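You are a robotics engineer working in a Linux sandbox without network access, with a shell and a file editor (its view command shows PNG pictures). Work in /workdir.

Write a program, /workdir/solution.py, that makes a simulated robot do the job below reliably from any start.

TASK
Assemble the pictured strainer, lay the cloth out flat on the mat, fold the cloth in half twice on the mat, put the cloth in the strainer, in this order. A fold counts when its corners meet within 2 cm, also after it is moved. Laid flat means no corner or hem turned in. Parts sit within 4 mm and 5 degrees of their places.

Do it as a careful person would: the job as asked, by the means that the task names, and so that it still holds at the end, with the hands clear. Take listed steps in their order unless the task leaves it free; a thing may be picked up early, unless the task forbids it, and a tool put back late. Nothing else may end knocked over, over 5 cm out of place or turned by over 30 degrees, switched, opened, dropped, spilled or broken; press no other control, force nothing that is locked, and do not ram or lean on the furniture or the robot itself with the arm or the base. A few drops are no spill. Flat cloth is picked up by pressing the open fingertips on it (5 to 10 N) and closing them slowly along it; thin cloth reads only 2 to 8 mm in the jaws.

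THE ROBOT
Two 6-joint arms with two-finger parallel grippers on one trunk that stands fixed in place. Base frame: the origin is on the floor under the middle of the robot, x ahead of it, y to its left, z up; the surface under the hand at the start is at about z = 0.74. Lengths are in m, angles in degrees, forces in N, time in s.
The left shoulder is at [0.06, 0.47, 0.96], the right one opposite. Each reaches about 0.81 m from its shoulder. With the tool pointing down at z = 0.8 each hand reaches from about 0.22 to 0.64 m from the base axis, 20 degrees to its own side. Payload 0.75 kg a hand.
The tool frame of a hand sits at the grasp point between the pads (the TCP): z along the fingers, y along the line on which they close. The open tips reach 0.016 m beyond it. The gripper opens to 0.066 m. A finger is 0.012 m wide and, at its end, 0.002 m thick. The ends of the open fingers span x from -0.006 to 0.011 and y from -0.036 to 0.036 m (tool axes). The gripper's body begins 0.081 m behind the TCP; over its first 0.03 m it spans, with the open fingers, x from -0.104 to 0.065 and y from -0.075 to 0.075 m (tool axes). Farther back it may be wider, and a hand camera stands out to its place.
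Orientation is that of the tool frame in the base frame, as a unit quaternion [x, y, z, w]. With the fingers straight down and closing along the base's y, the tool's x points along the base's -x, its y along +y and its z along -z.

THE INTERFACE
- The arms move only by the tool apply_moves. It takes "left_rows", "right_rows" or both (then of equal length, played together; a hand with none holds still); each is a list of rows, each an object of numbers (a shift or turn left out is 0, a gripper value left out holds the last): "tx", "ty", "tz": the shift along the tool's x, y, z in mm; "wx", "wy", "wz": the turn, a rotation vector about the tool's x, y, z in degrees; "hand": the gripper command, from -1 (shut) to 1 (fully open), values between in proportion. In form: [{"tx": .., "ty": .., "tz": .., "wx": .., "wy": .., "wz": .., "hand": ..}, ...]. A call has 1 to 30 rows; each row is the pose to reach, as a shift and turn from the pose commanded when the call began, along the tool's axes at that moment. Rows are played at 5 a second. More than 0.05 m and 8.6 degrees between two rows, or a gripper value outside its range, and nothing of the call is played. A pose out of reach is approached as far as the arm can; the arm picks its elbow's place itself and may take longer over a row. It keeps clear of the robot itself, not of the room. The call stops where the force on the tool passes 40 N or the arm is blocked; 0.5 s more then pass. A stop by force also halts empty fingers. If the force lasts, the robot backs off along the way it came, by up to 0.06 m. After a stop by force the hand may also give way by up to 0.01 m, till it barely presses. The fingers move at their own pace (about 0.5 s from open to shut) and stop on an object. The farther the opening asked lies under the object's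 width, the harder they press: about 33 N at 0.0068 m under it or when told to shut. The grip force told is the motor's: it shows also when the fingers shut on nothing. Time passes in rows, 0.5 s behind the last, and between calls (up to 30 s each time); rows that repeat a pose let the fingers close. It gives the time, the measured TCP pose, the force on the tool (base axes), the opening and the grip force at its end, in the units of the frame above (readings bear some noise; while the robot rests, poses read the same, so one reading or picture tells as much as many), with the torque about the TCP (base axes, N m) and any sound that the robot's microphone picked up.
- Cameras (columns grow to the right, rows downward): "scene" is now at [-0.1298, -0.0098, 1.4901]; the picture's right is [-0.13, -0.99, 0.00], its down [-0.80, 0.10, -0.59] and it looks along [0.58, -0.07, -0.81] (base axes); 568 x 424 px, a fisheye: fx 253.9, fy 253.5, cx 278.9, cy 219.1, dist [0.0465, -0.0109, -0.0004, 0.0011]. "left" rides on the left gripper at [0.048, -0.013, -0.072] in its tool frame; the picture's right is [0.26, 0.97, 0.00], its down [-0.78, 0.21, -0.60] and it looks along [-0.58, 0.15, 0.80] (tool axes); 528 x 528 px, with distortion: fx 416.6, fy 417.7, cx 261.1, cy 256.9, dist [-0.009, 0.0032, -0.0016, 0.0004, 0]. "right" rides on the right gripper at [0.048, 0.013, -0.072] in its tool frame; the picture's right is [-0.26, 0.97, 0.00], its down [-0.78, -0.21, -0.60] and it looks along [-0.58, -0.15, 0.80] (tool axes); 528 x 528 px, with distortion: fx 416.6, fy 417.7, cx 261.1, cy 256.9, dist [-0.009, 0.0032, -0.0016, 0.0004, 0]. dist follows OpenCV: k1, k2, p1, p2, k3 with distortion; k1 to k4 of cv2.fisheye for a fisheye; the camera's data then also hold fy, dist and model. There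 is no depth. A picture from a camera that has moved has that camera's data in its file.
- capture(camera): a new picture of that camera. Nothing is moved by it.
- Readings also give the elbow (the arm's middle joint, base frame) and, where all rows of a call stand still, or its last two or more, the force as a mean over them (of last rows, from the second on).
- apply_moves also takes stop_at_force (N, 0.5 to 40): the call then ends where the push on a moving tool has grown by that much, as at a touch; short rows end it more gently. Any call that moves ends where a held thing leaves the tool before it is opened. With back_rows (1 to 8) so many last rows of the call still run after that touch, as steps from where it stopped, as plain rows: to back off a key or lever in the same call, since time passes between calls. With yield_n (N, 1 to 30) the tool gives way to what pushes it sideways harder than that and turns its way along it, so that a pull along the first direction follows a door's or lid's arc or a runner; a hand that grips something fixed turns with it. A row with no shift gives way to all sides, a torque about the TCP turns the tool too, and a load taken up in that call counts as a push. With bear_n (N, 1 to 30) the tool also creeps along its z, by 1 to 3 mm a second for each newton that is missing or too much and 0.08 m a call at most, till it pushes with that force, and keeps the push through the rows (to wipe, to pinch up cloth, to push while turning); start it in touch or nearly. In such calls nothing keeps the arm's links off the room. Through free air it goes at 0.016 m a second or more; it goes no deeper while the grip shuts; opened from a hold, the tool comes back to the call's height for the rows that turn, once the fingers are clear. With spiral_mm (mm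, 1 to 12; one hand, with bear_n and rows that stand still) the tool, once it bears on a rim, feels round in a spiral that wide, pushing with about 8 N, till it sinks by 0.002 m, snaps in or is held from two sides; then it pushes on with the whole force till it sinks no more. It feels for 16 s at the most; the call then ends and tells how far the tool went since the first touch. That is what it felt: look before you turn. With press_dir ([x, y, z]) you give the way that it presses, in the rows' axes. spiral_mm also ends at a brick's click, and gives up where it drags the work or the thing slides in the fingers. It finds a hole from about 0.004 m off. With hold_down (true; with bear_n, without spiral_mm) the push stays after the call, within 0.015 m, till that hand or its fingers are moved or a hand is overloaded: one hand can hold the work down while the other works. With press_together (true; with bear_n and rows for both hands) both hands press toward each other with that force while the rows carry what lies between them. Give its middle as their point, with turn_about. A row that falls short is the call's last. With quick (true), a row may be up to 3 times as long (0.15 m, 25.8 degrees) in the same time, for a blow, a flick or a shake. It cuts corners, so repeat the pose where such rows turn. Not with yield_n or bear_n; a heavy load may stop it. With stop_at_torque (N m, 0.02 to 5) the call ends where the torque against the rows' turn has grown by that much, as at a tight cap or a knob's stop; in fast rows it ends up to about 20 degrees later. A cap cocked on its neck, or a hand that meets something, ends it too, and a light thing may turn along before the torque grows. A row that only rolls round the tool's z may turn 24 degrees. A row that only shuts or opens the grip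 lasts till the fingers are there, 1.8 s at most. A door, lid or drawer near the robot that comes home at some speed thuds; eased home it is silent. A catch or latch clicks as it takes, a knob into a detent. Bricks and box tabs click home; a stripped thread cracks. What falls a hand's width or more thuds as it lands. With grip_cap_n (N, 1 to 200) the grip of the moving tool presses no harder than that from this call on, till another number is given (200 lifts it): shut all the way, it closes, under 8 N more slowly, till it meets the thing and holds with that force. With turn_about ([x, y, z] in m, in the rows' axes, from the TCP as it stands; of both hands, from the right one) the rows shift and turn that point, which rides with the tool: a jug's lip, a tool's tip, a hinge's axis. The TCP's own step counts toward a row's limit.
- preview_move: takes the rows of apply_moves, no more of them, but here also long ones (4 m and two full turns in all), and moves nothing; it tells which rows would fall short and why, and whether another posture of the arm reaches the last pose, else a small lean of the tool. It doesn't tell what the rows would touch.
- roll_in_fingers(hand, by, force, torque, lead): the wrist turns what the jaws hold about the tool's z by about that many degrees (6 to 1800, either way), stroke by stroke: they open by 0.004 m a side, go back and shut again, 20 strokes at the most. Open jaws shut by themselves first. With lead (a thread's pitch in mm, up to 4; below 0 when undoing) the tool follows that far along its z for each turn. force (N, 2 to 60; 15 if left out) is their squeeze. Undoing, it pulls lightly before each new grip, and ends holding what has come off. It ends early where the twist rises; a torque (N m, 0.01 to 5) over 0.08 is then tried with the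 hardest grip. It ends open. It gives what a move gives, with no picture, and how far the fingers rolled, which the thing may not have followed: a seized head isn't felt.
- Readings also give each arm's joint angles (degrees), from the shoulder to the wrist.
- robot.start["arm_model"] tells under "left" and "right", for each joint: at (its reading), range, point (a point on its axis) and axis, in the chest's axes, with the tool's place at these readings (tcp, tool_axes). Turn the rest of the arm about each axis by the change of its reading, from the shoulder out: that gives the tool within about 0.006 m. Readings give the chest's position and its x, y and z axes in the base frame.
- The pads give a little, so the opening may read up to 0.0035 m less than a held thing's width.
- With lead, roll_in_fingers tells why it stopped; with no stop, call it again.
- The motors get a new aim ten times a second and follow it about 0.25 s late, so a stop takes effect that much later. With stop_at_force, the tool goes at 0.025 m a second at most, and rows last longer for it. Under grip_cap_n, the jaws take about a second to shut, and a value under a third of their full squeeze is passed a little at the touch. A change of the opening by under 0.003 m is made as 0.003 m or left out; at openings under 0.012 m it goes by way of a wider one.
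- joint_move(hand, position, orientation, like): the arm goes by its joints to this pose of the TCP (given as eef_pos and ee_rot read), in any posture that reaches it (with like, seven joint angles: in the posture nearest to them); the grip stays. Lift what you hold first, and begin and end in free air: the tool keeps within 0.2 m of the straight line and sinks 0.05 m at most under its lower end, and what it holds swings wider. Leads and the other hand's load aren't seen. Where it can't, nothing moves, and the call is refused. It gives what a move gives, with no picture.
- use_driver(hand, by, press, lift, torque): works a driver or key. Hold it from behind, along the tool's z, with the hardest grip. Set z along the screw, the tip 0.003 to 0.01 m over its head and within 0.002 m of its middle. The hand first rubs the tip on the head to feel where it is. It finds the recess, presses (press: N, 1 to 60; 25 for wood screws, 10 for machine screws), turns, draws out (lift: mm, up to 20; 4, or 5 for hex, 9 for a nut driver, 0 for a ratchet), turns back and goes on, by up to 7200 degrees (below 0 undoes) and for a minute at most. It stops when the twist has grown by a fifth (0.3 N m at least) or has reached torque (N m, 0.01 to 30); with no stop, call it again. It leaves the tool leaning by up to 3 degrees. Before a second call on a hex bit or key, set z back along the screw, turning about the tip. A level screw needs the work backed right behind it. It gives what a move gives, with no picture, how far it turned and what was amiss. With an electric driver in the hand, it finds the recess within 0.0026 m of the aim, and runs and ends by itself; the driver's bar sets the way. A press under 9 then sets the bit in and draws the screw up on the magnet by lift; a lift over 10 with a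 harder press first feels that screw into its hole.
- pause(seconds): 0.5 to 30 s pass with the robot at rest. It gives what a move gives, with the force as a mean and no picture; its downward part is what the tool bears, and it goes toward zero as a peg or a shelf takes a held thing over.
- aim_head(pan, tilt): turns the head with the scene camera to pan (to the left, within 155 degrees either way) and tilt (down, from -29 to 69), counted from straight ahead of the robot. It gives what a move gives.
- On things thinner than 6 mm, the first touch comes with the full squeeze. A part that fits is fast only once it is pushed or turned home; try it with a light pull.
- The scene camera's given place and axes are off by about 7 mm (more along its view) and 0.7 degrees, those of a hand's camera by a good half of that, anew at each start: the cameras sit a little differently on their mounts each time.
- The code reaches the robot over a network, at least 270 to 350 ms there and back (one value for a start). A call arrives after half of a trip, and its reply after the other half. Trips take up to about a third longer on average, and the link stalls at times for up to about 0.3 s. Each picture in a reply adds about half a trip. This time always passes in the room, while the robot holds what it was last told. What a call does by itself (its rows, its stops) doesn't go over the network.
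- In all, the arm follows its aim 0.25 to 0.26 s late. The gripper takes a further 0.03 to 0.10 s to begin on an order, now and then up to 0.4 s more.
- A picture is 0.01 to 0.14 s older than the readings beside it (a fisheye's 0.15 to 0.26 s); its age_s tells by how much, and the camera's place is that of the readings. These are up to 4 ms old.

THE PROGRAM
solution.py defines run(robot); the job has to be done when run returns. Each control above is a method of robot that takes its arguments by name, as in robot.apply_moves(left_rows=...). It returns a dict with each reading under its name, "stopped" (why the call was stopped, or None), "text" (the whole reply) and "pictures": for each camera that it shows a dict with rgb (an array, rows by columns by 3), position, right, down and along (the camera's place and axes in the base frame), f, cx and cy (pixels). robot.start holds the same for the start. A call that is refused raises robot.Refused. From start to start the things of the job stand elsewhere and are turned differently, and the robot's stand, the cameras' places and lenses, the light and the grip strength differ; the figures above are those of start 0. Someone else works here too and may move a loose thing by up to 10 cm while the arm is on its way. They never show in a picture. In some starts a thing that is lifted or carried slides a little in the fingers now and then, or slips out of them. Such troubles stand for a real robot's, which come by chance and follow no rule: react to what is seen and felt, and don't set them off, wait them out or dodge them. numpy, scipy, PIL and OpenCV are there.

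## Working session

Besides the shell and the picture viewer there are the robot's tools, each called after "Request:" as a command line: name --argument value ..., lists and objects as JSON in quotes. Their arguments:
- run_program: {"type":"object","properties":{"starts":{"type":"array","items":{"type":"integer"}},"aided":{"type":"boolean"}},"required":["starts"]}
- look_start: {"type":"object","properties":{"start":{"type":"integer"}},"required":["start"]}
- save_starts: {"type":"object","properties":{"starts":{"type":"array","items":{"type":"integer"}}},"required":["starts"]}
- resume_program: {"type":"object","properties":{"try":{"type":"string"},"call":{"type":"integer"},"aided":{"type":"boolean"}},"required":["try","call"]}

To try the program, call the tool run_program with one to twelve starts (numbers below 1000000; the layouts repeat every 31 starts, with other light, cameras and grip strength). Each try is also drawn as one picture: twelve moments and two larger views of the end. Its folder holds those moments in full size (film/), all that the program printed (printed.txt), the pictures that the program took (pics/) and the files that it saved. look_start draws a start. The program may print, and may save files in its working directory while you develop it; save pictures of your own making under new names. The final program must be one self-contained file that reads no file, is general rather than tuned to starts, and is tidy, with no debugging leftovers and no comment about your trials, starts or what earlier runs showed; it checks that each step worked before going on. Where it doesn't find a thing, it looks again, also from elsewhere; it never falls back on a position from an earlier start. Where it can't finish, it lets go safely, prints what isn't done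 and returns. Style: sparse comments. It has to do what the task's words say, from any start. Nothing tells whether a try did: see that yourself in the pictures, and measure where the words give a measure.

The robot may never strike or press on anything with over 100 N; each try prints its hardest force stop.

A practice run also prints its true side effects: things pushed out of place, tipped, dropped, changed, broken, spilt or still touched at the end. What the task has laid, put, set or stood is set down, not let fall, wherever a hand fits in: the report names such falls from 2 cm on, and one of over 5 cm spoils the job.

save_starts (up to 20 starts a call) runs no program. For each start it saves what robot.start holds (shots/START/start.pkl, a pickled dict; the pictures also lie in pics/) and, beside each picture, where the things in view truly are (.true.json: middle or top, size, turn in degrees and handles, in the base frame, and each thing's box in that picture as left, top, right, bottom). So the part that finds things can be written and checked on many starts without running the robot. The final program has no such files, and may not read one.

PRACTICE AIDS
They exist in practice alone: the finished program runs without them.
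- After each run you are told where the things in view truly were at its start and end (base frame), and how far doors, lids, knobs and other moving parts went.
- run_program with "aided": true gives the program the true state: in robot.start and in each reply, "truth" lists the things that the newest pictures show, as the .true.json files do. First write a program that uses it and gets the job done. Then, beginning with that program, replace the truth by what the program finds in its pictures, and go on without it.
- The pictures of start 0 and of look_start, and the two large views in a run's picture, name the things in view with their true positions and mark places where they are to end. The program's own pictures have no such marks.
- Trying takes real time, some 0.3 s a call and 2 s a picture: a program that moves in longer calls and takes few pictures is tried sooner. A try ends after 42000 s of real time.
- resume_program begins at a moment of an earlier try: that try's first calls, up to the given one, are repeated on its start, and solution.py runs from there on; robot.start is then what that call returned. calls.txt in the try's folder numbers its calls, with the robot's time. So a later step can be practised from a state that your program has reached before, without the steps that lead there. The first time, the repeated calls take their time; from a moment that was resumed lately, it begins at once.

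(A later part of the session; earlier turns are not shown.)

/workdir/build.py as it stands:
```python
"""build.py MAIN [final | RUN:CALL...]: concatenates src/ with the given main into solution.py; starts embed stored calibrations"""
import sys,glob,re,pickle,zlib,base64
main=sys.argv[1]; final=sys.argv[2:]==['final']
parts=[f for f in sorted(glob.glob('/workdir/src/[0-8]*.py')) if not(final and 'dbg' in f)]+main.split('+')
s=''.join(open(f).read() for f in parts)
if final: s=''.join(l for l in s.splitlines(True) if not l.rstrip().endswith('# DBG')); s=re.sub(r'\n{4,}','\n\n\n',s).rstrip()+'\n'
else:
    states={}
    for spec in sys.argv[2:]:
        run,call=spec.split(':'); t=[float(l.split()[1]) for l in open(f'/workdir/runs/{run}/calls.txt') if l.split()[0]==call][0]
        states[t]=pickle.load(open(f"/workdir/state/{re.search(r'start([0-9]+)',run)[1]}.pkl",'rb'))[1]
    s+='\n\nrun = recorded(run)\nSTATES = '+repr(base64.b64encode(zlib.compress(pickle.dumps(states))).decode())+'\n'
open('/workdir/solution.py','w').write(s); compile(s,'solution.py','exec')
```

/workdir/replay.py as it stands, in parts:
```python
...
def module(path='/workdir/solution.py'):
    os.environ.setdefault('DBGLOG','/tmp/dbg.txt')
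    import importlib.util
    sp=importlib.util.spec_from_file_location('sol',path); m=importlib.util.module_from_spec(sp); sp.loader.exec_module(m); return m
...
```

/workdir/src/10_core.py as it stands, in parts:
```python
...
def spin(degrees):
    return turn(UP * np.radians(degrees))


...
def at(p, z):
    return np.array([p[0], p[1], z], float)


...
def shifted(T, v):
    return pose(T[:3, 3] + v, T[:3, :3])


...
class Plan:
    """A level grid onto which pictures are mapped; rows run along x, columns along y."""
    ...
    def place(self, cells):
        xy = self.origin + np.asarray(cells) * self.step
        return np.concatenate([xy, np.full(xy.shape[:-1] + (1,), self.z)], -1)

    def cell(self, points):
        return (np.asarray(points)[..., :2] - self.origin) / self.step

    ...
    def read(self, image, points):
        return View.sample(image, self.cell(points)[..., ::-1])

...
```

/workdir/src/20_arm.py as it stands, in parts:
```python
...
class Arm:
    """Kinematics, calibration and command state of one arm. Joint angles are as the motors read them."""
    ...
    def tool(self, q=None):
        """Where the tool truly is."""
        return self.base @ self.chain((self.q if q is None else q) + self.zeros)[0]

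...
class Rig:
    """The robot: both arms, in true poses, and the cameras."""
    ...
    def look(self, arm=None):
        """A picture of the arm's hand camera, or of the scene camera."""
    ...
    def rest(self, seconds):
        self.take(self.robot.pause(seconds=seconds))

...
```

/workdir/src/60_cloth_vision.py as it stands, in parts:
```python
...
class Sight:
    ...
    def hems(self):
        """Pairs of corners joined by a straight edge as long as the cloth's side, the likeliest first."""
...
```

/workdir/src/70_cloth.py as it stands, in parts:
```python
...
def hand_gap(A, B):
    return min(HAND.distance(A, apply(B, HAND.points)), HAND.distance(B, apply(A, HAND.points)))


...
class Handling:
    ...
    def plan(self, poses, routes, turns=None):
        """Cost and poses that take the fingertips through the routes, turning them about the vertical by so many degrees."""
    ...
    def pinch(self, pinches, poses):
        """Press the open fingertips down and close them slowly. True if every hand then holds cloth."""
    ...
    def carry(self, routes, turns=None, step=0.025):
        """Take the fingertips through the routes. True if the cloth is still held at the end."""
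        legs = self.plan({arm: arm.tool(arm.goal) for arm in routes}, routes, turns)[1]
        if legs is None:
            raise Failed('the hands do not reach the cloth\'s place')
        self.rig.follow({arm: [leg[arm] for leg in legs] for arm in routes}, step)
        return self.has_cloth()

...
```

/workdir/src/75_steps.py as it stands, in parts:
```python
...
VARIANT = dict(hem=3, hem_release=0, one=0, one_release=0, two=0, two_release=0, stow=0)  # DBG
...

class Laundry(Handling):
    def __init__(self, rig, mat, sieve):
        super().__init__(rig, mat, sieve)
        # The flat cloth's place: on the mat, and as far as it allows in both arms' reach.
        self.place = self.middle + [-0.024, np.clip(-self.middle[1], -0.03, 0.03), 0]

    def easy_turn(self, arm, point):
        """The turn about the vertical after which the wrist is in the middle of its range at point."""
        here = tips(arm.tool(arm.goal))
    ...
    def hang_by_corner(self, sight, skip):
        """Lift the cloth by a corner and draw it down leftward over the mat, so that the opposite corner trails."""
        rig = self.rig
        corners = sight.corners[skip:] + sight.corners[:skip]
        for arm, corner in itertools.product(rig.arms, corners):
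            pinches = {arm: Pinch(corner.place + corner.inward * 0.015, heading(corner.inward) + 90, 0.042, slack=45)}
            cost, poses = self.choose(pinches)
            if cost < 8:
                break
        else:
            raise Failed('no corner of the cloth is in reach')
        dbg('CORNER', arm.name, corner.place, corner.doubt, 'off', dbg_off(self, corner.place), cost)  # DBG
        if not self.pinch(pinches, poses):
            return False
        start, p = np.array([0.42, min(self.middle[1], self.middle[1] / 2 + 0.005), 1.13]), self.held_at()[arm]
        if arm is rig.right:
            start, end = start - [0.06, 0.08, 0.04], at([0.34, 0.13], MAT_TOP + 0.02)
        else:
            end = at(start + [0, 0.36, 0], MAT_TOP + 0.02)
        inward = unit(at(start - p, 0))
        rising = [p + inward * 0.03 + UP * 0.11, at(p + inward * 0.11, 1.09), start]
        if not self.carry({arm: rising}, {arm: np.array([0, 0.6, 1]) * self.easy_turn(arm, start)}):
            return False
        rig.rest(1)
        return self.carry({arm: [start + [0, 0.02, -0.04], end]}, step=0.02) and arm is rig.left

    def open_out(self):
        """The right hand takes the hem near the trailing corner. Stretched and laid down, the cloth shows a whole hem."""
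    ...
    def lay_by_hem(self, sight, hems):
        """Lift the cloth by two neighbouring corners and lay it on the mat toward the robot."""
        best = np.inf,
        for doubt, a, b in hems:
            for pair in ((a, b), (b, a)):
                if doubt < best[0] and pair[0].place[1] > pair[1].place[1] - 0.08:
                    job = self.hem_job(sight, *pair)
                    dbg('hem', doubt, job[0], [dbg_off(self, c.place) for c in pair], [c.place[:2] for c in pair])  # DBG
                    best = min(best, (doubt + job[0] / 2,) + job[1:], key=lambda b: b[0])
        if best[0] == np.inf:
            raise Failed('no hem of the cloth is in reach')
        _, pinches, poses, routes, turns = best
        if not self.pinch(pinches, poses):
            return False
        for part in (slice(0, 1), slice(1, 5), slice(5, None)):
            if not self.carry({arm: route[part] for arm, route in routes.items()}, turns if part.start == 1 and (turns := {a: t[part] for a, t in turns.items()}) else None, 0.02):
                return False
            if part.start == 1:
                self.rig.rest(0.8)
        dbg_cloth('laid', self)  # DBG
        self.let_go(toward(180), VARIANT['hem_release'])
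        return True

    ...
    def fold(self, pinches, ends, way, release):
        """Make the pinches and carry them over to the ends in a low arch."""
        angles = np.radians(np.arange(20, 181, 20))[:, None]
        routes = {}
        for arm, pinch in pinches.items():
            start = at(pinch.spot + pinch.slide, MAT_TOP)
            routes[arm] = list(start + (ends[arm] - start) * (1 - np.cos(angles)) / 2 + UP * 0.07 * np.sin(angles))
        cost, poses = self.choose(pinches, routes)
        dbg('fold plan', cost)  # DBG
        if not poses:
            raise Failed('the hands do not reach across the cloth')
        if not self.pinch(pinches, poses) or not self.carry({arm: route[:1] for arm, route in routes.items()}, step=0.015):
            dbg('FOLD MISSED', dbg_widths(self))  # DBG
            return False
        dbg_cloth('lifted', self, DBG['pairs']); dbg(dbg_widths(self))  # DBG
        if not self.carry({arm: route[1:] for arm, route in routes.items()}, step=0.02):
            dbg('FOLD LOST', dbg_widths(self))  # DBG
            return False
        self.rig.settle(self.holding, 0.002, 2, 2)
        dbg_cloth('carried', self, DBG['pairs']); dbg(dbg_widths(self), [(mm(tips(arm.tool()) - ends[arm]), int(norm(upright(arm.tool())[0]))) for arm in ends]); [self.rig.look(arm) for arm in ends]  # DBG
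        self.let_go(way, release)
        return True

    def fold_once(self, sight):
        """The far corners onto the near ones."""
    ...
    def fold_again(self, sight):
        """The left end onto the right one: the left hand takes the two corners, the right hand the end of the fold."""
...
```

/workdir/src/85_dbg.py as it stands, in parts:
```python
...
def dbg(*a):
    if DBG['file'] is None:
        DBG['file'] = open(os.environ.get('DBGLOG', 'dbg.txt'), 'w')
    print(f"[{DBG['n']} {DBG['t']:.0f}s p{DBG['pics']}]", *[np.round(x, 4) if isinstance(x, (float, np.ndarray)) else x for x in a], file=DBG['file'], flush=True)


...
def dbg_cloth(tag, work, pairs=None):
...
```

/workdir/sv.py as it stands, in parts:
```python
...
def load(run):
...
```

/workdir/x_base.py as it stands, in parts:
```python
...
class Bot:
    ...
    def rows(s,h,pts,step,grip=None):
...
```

```bash
cd /workdir && python3 - <<'E'
s=open('src/75_steps.py').read()
a=s.index("        if not self.pinch(pinches, poses):\n            return False\n        for part in"); b=s.index("        dbg_cloth('laid', self)")
s=s[:a]+"""        if not (self.pinch(pinches, poses) and self.carry(part(routes, 0, 1)) and self.carry(part(routes, 1, 5), part(turns, 1, 5))):
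            return False
        self.rig.rest(0.8)
        if not self.carry(part(routes, 5), step=0.018):
            return False
"""+s[b:]
s=s.replace("class Laundry(Handling):",'''def part(routes, first, end=None):
    return {arm: route[first:end] for arm, route in routes.items()}


class Laundry(Handling):''')
s=s.replace("self.carry({arm: route[:1] for arm, route in routes.items()}, step=0.015)","self.carry(part(routes, 0, 1), step=0.015)").replace("self.carry({arm: route[1:] for arm, route in routes.items()}, step=0.02)","self.carry(part(routes, 1), step=0.02)")
open('src/75_steps.py','w').write(s)
E
cat > dry3.py <<'E'
"""dry3.py [steps]: plans every cloth step kinematically on made-up outlines, for each place of the mat"""
import sys,os,pickle,time,numpy as np,cv2,replay,traceback
os.environ['DBGLOG']='/tmp/dbg.txt'
m=replay.module(); rows=[0]; worst={}
def play(rig,paths,widths=None,forces=None,**o):
    for i in range(len(next(iter(paths.values())))):
        for arm,p in paths.items():
            worst['jump']=max(worst.get('jump',0),np.abs(p[i]-arm.goal).max()); arm.goal=arm.q=arm.aim=p[i]; arm.width=0.002
        worst['gap']=min(worst.get('gap',1),m.hand_gap(*(a.tool() for a in rig.arms)))
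    rows[0]+=len(p); return True
def sync(rig,arm,q): arm.goal=arm.q=arm.aim=q; arm.lost=False
m.Rig.play=play; m.Rig.sync=sync; m.Rig.rest=lambda *a:None; m.Rig.settle=lambda *a:True; m.Rig.look=lambda rig,arm=None:None; m.last_force=lambda a:0
Real=m.Sight
def made(poly):
    s=Real.__new__(Real); poly=np.array(poly,float); s.plan=plan=m.Plan(m.at(poly.mean(0),m.MAT_TOP+0.001),0.3,0.3,0.001)
    mask=np.zeros(plan.shape,np.uint8); cv2.fillPoly(mask,[np.int32(np.round(plan.cell(poly)[:,::-1]))],1); s.mask=mask>0
    s.outline=plan.place(cv2.findContours(mask,0,1)[0][0][:,0,::-1]); s.points=plan.points[s.mask]; s.maps=[]
    s.area=s.mask.sum()*1e-6/m.SIDE**2; s.found=s.whole=True; s.middle=s.points.mean(0); s.shading=lambda p:0.02; return s
def setup(my):
    st=pickle.load(open('state/6.pkl','rb'))[1]; rig=m.Rig.__new__(m.Rig); rig.stopped=None
    rig.left,rig.right=rig.arms=m.Arm.__new__(m.Arm),m.Arm.__new__(m.Arm)
    for arm,name in zip(rig.arms,('left','right')):
        arm.lens=(np.array([417.,417.]),np.array([261.,257.])); arm.__dict__.update(st['arms'][name])
    d=np.array([0,my-st['mat'][1,3],0]); return m.Laundry(rig,m.shifted(st['mat'],d),m.shifted(st['sieve'],d))
def rect(c,hx,hy,a=0): return [(c+m.spin(a)@[x,y,0])[:2] for x,y in ((-hx,hy),(-hx,-hy),(hx,-hy),(hx,hy))]
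if __name__=='__main__':
  for my in (-0.05,0,0.05,0.1):
    w=setup(my); p=w.place; nxt=[None]; m.Sight=lambda *a,**k:nxt[0]
    def corner():
        nxt[0]=made([(0.42,min(my,my/2)+0.36),(0.35,min(my,my/2)+0.06),(0.41,min(my,my/2)),(0.48,min(my,my/2)+0.08)])
        w.look(np.array([0.6,my+0.33,0.74])); return w.hang_by_corner(made([(0.68,my+0.38),(0.58,my+0.39),(0.55,my+0.3),(0.57,my+0.25),(0.6,my+0.23),(0.66,my+0.27)]),0) and w.open_out()
    def hem(poly):
        s=made(poly); w.look(s.middle); return w.lay_by_hem(s,s.hems()[:1])
    def var(f,**k):
        def g(): m.VARIANT.update(k); return f()
        return g
    one=lambda:(w.look(p),w.fold_once(made(rect(p,.135,.135,2))))[1]
    two=lambda:(w.look(p-[.06,0,0],.17),w.fold_again(made(rect(p-[.0675,0,0],.069,.135,2))))[1]
    stow=lambda:(w.look(p-[.06,.06,0],.14),w.stow(made(rect(p-[.0675,.0675,0],.069,.069,2))),w.look(w.sieve[:3,3],.13))[1]
    steps=dict(corner=corner,tri=lambda:hem([(0.53,my+0.23),(0.31,my+0.06),(0.47,my-0.155),(0.53,my-0.11)]),strip=lambda:hem(rect(p-[.0675,0,0],.069,.135)),
        side=lambda:hem(rect(p,.135,.11)),one0=var(one,one=0),one4=var(one,one=4),one5=var(one,one=5,one_release=1),two0=var(two,two=0,two_release=1),two4=var(two,two=4),two6=var(two,two=6),stow0=var(stow,stow=0),stow1=var(stow,stow=1))
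    out=[]
    for name,f in steps.items():
        if sys.argv[1:] and name not in sys.argv[1:]: continue
        rows[0]=0; worst.clear(); t=time.time(); m.dbg('=====',my,name)
        try: r=f()
        except m.Failed as e: r='FAILED '+str(e); m.dbg(traceback.format_exc()); w.holding=[]
        print(my,name,r,'rows',rows[0],'cpu %.1f'%(time.time()-t),{k:round(float(v),3) for k,v in worst.items()},flush=True)
E
python3 build.py exp/e4.py && timeout 550 python3 dry3.py
```

```text
-0.05 corner True rows 187 cpu 1.4 {'jump': 0.19, 'gap': 0.081}
-0.05 tri True rows 133 cpu 2.1 {'jump': 0.148, 'gap': 0.01}
-0.05 strip True rows 130 cpu 2.8 {'jump': 0.244, 'gap': 0.009}
-0.05 side True rows 138 cpu 2.9 {'jump': 0.144, 'gap': 0.0}
-0.05 one0 True rows 101 cpu 1.6 {'jump': 0.201, 'gap': 0.011}
-0.05 one4 FAILED the hands do not reach across the cloth rows 28 cpu 0.3 {'jump': 0.097, 'gap': 0.011}
-0.05 one5 True rows 59 cpu 0.6 {'jump': 0.099, 'gap': 0.01}
-0.05 two0 True rows 95 cpu 4.2 {'jump': 0.178, 'gap': 0.003}
-0.05 two4 True rows 132 cpu 4.3 {'jump': 0.254, 'gap': 0.0}
-0.05 two6 True rows 126 cpu 5.4 {'jump': 0.272, 'gap': 0.003}
-0.05 stow0 True rows 139 cpu 0.8 {'jump': 0.215, 'gap': 0.012}
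-0.05 stow1 True rows 114 cpu 0.8 {'jump': 0.283, 'gap': 0.012}
0 corner True rows 186 cpu 1.1 {'jump': 0.206, 'gap': 0.083}
0 tri True rows 130 cpu 1.9 {'jump': 0.215, 'gap': 0.02}
0 strip True rows 125 cpu 3.0 {'jump': 0.214, 'gap': 0.009}
0 side True rows 138 cpu 2.7 {'jump': 0.14, 'gap': 0.011}
0 one0 True rows 101 cpu 1.4 {'jump': 0.214, 'gap': 0.011}
0 one4 FAILED the hands do not reach across the cloth rows 27 cpu 0.3 {'jump': 0.103, 'gap': 0.011}
0 one5 True rows 58 cpu 0.6 {'jump': 0.152, 'gap': 0.011}
0 two0 True rows 97 cpu 3.9 {'jump': 0.152, 'gap': 0.0}
0 two4 FAILED the hands do not reach across the cloth rows 40 cpu 0.4 {'jump': 0.091, 'gap': 0.014}
0 two6 True rows 86 cpu 4.4 {'jump': 0.133, 'gap': 0.0}
0 stow0 True rows 136 cpu 0.9 {'jump': 0.177, 'gap': 0.014}
0 stow1 True rows 112 cpu 0.8 {'jump': 0.223, 'gap': 0.014}
0.05 corner True rows 192 cpu 1.0 {'jump': 0.191, 'gap': 0.116}
0.05 tri True rows 110 cpu 2.1 {'jump': 0.178, 'gap': 0.015}
0.05 strip True rows 127 cpu 2.5 {'jump': 0.203, 'gap': 0.011}
0.05 side True rows 130 cpu 3.1 {'jump': 0.144, 'gap': 0.0}
0.05 one0 FAILED the hands do not reach across the cloth rows 19 cpu 0.3 {'jump': 0.123, 'gap': 0.019}
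0.05 one4 FAILED the hands do not reach across the cloth rows 1 cpu 0.2 {'jump': 0.0, 'gap': 0.033}
0.05 one5 FAILED the hands do not reach across the cloth rows 1 cpu 0.3 {'jump': 0.0, 'gap': 0.033}
0.05 two0 True rows 89 cpu 2.9 {'jump': 0.167, 'gap': 0.001}
0.05 two4 FAILED the hands do not reach across the cloth rows 39 cpu 0.4 {'jump': 0.095, 'gap': 0.018}
0.05 two6 True rows 87 cpu 3.0 {'jump': 0.205, 'gap': 0.0}
0.05 stow0 True rows 133 cpu 0.8 {'jump': 0.179, 'gap': 0.013}
0.05 stow1 True rows 109 cpu 0.8 {'jump': 0.179, 'gap': 0.014}
0.1 corner True rows 192 cpu 1.0 {'jump': 0.168, 'gap': 0.101}
0.1 tri True rows 114 cpu 1.7 {'jump': 0.269, 'gap': 0.004}
0.1 strip True rows 122 cpu 2.3 {'jump': 0.283, 'gap': 0.003}
0.1 side True rows 127 cpu 2.4 {'jump': 0.156, 'gap': 0.001}
0.1 one0 FAILED the hands do not reach across the cloth rows 30 cpu 0.2 {'jump': 0.134, 'gap': 0.023}
0.1 one4 FAILED the hands do not reach across the cloth rows 1 cpu 0.2 {'jump': 0.0, 'gap': 0.023}
0.1 one5 FAILED the hands do not reach across the cloth rows 1 cpu 0.2 {'jump': 0.0, 'gap': 0.023}
0.1 two0 FAILED the hands do not reach across the cloth rows 3 cpu 0.4 {'jump': 0.146, 'gap': 0.024}
0.1 two4 FAILED the hands do not reach across the cloth rows 1 cpu 0.4 {'jump': 0.0, 'gap': 0.031}
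0.1 two6 FAILED the hands do not reach across the cloth rows 1 cpu 0.4 {'jump': 0.0, 'gap': 0.031}
0.1 stow0 True rows 148 cpu 0.8 {'jump': 0.182, 'gap': 0.073}
0.1 stow1 True rows 124 cpu 0.8 {'jump': 0.181, 'gap': 0.049}
```

```bash
cd /workdir && ls && wc -l src/*.py exp/*.py && cat src/70_cloth.py
```

```text
an1.py
an10.py
an11.py
an12.py
an2.py
an3.py
an4.py
an5.py
an6.py
an7.py
an8.py
an9.py
ba.py
build.py
calls.py
cv1.py
draw
dry.py
dry2.py
dry3.py
exp
fit1.py
fit2.py
geo.py
kin.py
mont.py
pics
pv.py
replay.py
runs
shots
show_truth.py
snap.py
solution.py
src
src_v008
src_v009
start0
state
sv.py
t1.py
t2.py
t3.py
t4.py
t5.py
t6.py
v
x_base.py
   219 src/10_core.py
   314 src/20_arm.py
   275 src/30_fit.py
   110 src/40_parts.py
   313 src/50_assembly.py
   140 src/60_cloth_vision.py
   245 src/70_cloth.py
   270 src/75_steps.py
   179 src/85_dbg.py
    78 exp/common.py
    27 exp/e1.py
    10 exp/e2.py
   189 exp/e3.py
    52 exp/e4.py
     8 exp/r1.py
     8 exp/r2.py
    32 exp/r3.py
  2469 total


# ---------------------------------------------------------------- handling the cloth

PRESS = 6.0
EMPTY = 0.0007
SAFE_HEIGHT = 0.87
HAND = Shape([[(-8, -22, -30), (8, 22, 0)], [(-18, -50, -81), (18, 50, -30)], [(-35, -75, -150), (35, 75, -81)],
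              [(-122, -25, -150), (0, 25, -81)], [(0, -25, -100), (65, 25, -62)], [(-35, -35, -230), (35, 35, -150)]], None, spacing=15)
LEANS = np.array([np.zeros(3)] + [toward(way) * size for size in range(4, 62, 4) for way in range(0, 360, 30)])
# Where the open fingertips are set down, along which heading they close, and how the hand slides meanwhile.
# Scoop lowers the finger that comes from outside; slack is how far the heading may be changed.
Pinch = collections.namedtuple('Pinch', 'spot closing opening slide scoop slack', defaults=(np.zeros(3), 0, 0))


def tips(T):
    return apply(T, [0, 0, TIP])


def hand_gap(A, B):
    return min(HAND.distance(A, apply(B, HAND.points)), HAND.distance(B, apply(A, HAND.points)))


def upright(T):
    """A tool's lean, as a rotation vector in degrees, and its orientation without it."""
    lean = unit(np.cross(T[:3, 2], UP)) * np.degrees(np.arccos(min(1, -T[2, 2])))
    return lean, turn(-np.radians(lean)) @ T[:3, :3]


def together(options):
    """The cheapest choice of one (cost, pose, ...) for each arm in which the hands keep apart."""
    for choice in sorted(itertools.product(*options.values()), key=lambda c: sum(option[0] for option in c)):
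        if len(choice) == 1 or hand_gap(choice[0][1], choice[1][1]) > 0.009:
            return sum(option[0] for option in choice), {arm: option[1] for arm, option in zip(options, choice)}
    return np.inf, None


class Handling:
    """Looking at, pinching, carrying and releasing cloth with one hand or both."""

    def __init__(self, rig, mat, sieve):
        self.rig, self.mat, self.sieve = rig, mat, sieve
        self.middle = mat[:3, 3]
        dish = sieve @ inverse(SIEVE_SEAT)
        self.obstacles = [(DISH, dish), (SIEVE, sieve)] + [(RAIL, dish @ seat) for seat in RAIL_SEATS]
        self.holding = []

    def ground(self, p):
        if np.abs(apply(inverse(self.sieve), p)[:2]).max() < 0.101:
            return self.sieve[2, 3] + MESH_HEIGHT
        return MAT_TOP if np.abs(apply(inverse(self.mat), p)[:2]).max() < MAT_HALF else TABLE

    def crowding(self, T):
        """A cost for a hand close to the strainer, the table or what stands behind the mat; infinite if too close."""
        body = apply(T, HAND.points)
        low = body[body[:, 2] < 0.85]
        room = body[body[:, 0] > 0.22, 2].min(initial=1) - MAT_TOP + 0.005
        if len(low):
            room = min([room] + [shape.distance(S, low) for shape, S in self.obstacles])
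        behind = body[body[:, 1] < self.middle[1] + 0.3] - self.middle
        beyond = (behind[:, 0] - MAT_HALF - 0.15 * behind[:, 2]).max(initial=0)
        return np.inf if room < 0.004 else 100 * (max(0, 0.012 - room) + beyond)

    # ------------------------------------------------------------ free moves

    def go(self, goals, widths=FULL_OPEN):
        """Free moves at a safe height that keep the hands apart."""
        rig = self.rig
        for arm in goals:
            if tips(arm.tool())[2] < SAFE_HEIGHT - 0.02:
                rig.rise(arm, SAFE_HEIGHT - tips(arm.tool(arm.goal))[2])
        ends = {arm: arm.reach(goals[arm], margin=0) if arm in goals else arm.goal for arm in rig.arms}
        gaps = [hand_gap(*(arm.tool(arm.goal + (q - arm.goal) * t) for arm, q in ends.items())) for t in np.linspace(0.1, 1, 10)]
        if min(gaps) < 0.006 or not rig.travel(goals, widths):
            rig.park(*(arm for arm in rig.arms if arm not in self.holding))
            if not rig.travel(goals, widths):
                raise Failed('the hands are in each other\'s way')

    def viewpoints(self, arm, centre, radius, shares=(1, 0.6, 0.2)):
        """Costs and poses from which the hand camera sees a circle on the table, steeply and whole."""
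        marks = centre + np.array([toward(way) * radius * size for way in range(0, 360, 30) for size in (0.6, 1)])
        found = []
        for share, lean, row in itertools.product(shares, range(-18, 31, 6), (-0.2, -0.1, 0)):
            T = arm.viewpoint(centre, tool_down(arm.bearing(centre) * share + 70 * min(share, 0), lean), 0.12 + 1.7 * radius, row)
            if T[2, 3] > SAFE_HEIGHT + 0.05 and arm.reach(T, margin=4) is not None:
                own = apply(inverse(T @ arm.mount), marks)
                seen = View.sample(~arm.fingers, own[:, :2] / own[:, 2:] * arm.lens[0] + arm.lens[1])
                found.append((lean / 20 + 10 * (1 - seen.mean()) + self.crowding(T), T))
        return sorted(found, key=lambda option: option[0])[:20]

    def look(self, centre, radius=0.19):
        """Two pictures of the cloth's place: one from each free hand, or both from the hand that gets there."""
        centre = at(centre, self.ground(centre))
        options = {arm: self.viewpoints(arm, centre, radius) for arm in self.rig.arms if arm not in self.holding}
        options = {arm: found for arm, found in options.items() if found}
        if len(options) == 2 and abs(centre[1]) < 0.2 and together(options)[1]:
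            self.go(together(options)[1])
            return Sight([self.rig.look(arm) for arm in options], centre)
        views = []
        for arm in sorted(options, key=lambda arm: options[arm][0][0] - arm.side * centre[1] * 10)[:1]:
            for found in (options[arm], [] if self.holding else self.viewpoints(arm, centre, radius, (-arm.side, arm.side * 0.01 - 0.8))):
                for _, T in found[:1]:
                    self.go({arm: T})
                    views.append(self.rig.look(arm))
        if not views:
            raise Failed('no hand camera gets to see the cloth')
        return Sight(views, centre)

    def find(self, guess=None, radius=0.19):
        """A sight of the whole cloth."""
        def places():
            if guess is not None:
                yield guess
            self.rig.park()
            yield from cloth_places(self.rig.look())
            yield from (self.middle + [dx, dy, 0] for dx, dy in ((0.08, 0.33), (0, 0), (-0.05, -0.325), (0, 0.55)))

        for place in places():
            with contextlib.suppress(Failed):
                sight = self.look(place, radius)
                if sight.found and not sight.whole:
                    sight = self.look(sight.middle, 0.22)
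                if sight.found:
                    return sight
        raise Failed('the cloth was not found')

    # ------------------------------------------------------------ planning

    def grips(self, arm, pinch, flip):
        """Costs and tool poses for the pinch, with the hand camera on one side of the closing line."""
        found = []
        for swerve, lean in itertools.product(np.arange(-pinch.slack, pinch.slack + 1, 15), range(-42, 43, 6)):
            closing = pinch.closing + swerve
            R = turn(np.cross(toward(closing), UP) * np.radians(pinch.scoop)) @ tool_down(closing + flip, lean)
            height = self.ground(pinch.spot) + 0.006 * abs(R[2, 0]) + pinch.opening / 2 * abs(R[2, 1])
            T = pose(at(pinch.spot, height) - R[:, 2] * TIP, R)
            if all(arm.reach(S, margin=2) is not None for S in (T, backed(T, 0.05), shifted(T, pinch.slide))):
                cost = abs(swerve) / 15 + abs(lean) / 20 + abs(wrap(closing + flip - arm.bearing(pinch.spot))) / 120 + self.crowding(T)
                found += [(cost, T)] * bool(cost < np.inf)
        return found

    def holds(self, arm, point, R, before, q):
        """Costs and poses with the fingertips at point, leaned from R as reach and room demand, and like the pose before."""
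        costs = norm(LEANS) / 10 + (norm(LEANS - before) / 12) ** 2
        for i in np.argsort(costs):
            S = turn(np.radians(LEANS[i])) @ R
            T = pose(point - S[:, 2] * TIP, S)
            joints = arm.reach(T, margin=2)
            if joints is not None and abs(joints[5] - q[5]) < 2.8 and self.crowding(T) < 2:
                yield costs[i], T

    def plan(self, poses, routes, turns=None):
        """Cost and poses that take the fingertips through the routes, turning them about the vertical by so many degrees."""
        begin = {arm: arm.reach(T, margin=-3) for arm, T in poses.items()}
        straight = {arm: upright(T)[1] for arm, T in poses.items()}
        total, legs, joints = 0, [], begin
        for i in range(len(next(iter(routes.values())))):
            for count in (1, 20, 90):
                cost, leg = together({arm: list(itertools.islice(self.holds(
                    arm, np.array(routes[arm][i], float), spin(turns[arm][i] if turns else 0) @ straight[arm],
                    upright(T)[0], joints[arm]), count)) for arm, T in poses.items()})
                if leg:
                    break
            else:
                return np.inf, None
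            total, poses, legs = total + cost, leg, legs + [leg]
            joints = {arm: arm.reach(T, margin=0) for arm, T in poses.items()}
        try:
            self.rig.lines({arm: [leg[arm] for leg in legs] for arm in poses}, 0.03, begin)
        except Failed:
            return np.inf, None
        return total / len(legs), legs

    def choose(self, pinches, routes=None, turns=None):
        """The cost and the poses of the best way to make the pinches and then follow the routes."""
        options = {(arm, flip): self.grips(arm, pinch, flip) for arm, pinch in pinches.items() for flip in (90, -90)}
        choices = [together({arm: options[arm, flip] for arm, flip in zip(pinches, flips)})
                   for flips in itertools.product((90, -90), repeat=len(pinches))]
        best = np.inf, None
        for cost, poses in sorted(choices, key=lambda choice: choice[0]):
            if cost < best[0]:
                best = min(best, (cost + (self.plan(poses, routes, turns)[0] if routes else 0), poses), key=lambda b: b[0])
        return best

    # ------------------------------------------------------------ touching

    @staticmethod
    def above(arm, T):
        for inward in np.arange(0, 0.12, 0.005):
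            S = arm.drawn_in(shifted(backed(T, 0.05), UP * max(0, SAFE_HEIGHT - tips(backed(T, 0.05))[2])), inward)
            if arm.reach(S, margin=1) is not None:
                return S
        return backed(T, 0.05)

    def pinch(self, pinches, poses):
        """Press the open fingertips down and close them slowly. True if every hand then holds cloth."""
        rig, arms = self.rig, list(poses)
        self.go({arm: self.above(arm, T) for arm, T in poses.items()}, {arm: pinches[arm].opening for arm in arms})
        rig.follow({arm: [backed(T, 0.05), backed(T, 0.016)] for arm, T in poses.items()}, 0.025)
        rig.settle(arms, 0.002, 1, 2)
        self.holding += arms
        if rig.stopped or not rig.follow({arm: [shifted(T, -UP * 0.001)] for arm, T in poses.items()}, 0.006):
            return False
        rig.play({arm: [arm.goal] * 2 for arm in arms}, None, dict.fromkeys(arms, np.outer([0.5, 1], -PRESS * UP)))
        dbg('pressed', [(arm.name, mm(difference(arm.tool(), T)), last_force(arm), np.round(T[:3, 0], 1), int(norm(upright(T)[0]))) for arm, T in poses.items()])  # DBG
        shares = np.linspace(0, 1, 6)[1:]
        routes = {arm: [shifted(T, (pinches[arm].slide - UP * pinches[arm].opening / 2 * abs(T[2, 1])) * s) for s in shares]
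                  for arm, T in poses.items()}
        rig.play(rig.lines(routes, 0.05), {arm: pinches[arm].opening * (1 - shares) for arm in arms}, dict.fromkeys(arms, -PRESS * UP))
        dbg('pinched', [(arm.name, arm.width, mm(difference(arm.tool(), routes[arm][-1]))[:3]) for arm in arms])  # DBG
        return self.has_cloth()

    def has_cloth(self):
        return not self.rig.stopped and all(arm.width > EMPTY for arm in self.holding)

    def held_at(self):
        return {arm: tips(arm.tool(arm.goal)) for arm in self.holding}

    def carry(self, routes, turns=None, step=0.025):
        """Take the fingertips through the routes. True if the cloth is still held at the end."""
        legs = self.plan({arm: arm.tool(arm.goal) for arm in routes}, routes, turns)[1]
        if legs is None:
            raise Failed('the hands do not reach the cloth\'s place')
        self.rig.follow({arm: [leg[arm] for leg in legs] for arm in routes}, step)
        return self.has_cloth()

    def release(self, way=np.zeros(3), opening=0.03, sweep=0.0, lift=0.0):
        """Open while the hands move along way, which unrolls the pinched hem, and rise."""
        rig, arms = self.rig, self.holding
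        self.holding = []
        shares = np.linspace(0, 1, 4)[1:]
        routes = {arm: [shifted(arm.tool(arm.goal), (way * opening / 2 + UP * lift) * s) for s in shares] for arm in arms}
        rig.play(rig.lines(routes, 0.05), dict.fromkeys(arms, opening * shares))
        dbg_cloth('opened', self, DBG.get('pairs'))  # DBG
        ends = {arm: shifted(arm.tool(arm.goal), way * sweep) for arm in arms}
        rig.follow({arm: [T, shifted(T, UP * 0.03), self.above(arm, T)] for arm, T in ends.items()}, 0.018)

    def put_down(self):
        """Lower whatever the hands still hold, and let go."""
        points = self.held_at()
        with contextlib.suppress(Failed):
            if max(p[2] for p in points.values()) > MAT_TOP + 0.03:
                low = {arm: np.clip(at(p, 0), self.middle + [-0.12, -0.12, 0.02], self.middle + [0.1, 0.35, 0.02]) for arm, p in points.items()}
                self.carry({arm: [at(low[arm], p[2]), low[arm]] for arm, p in points.items()})
        self.release()
```

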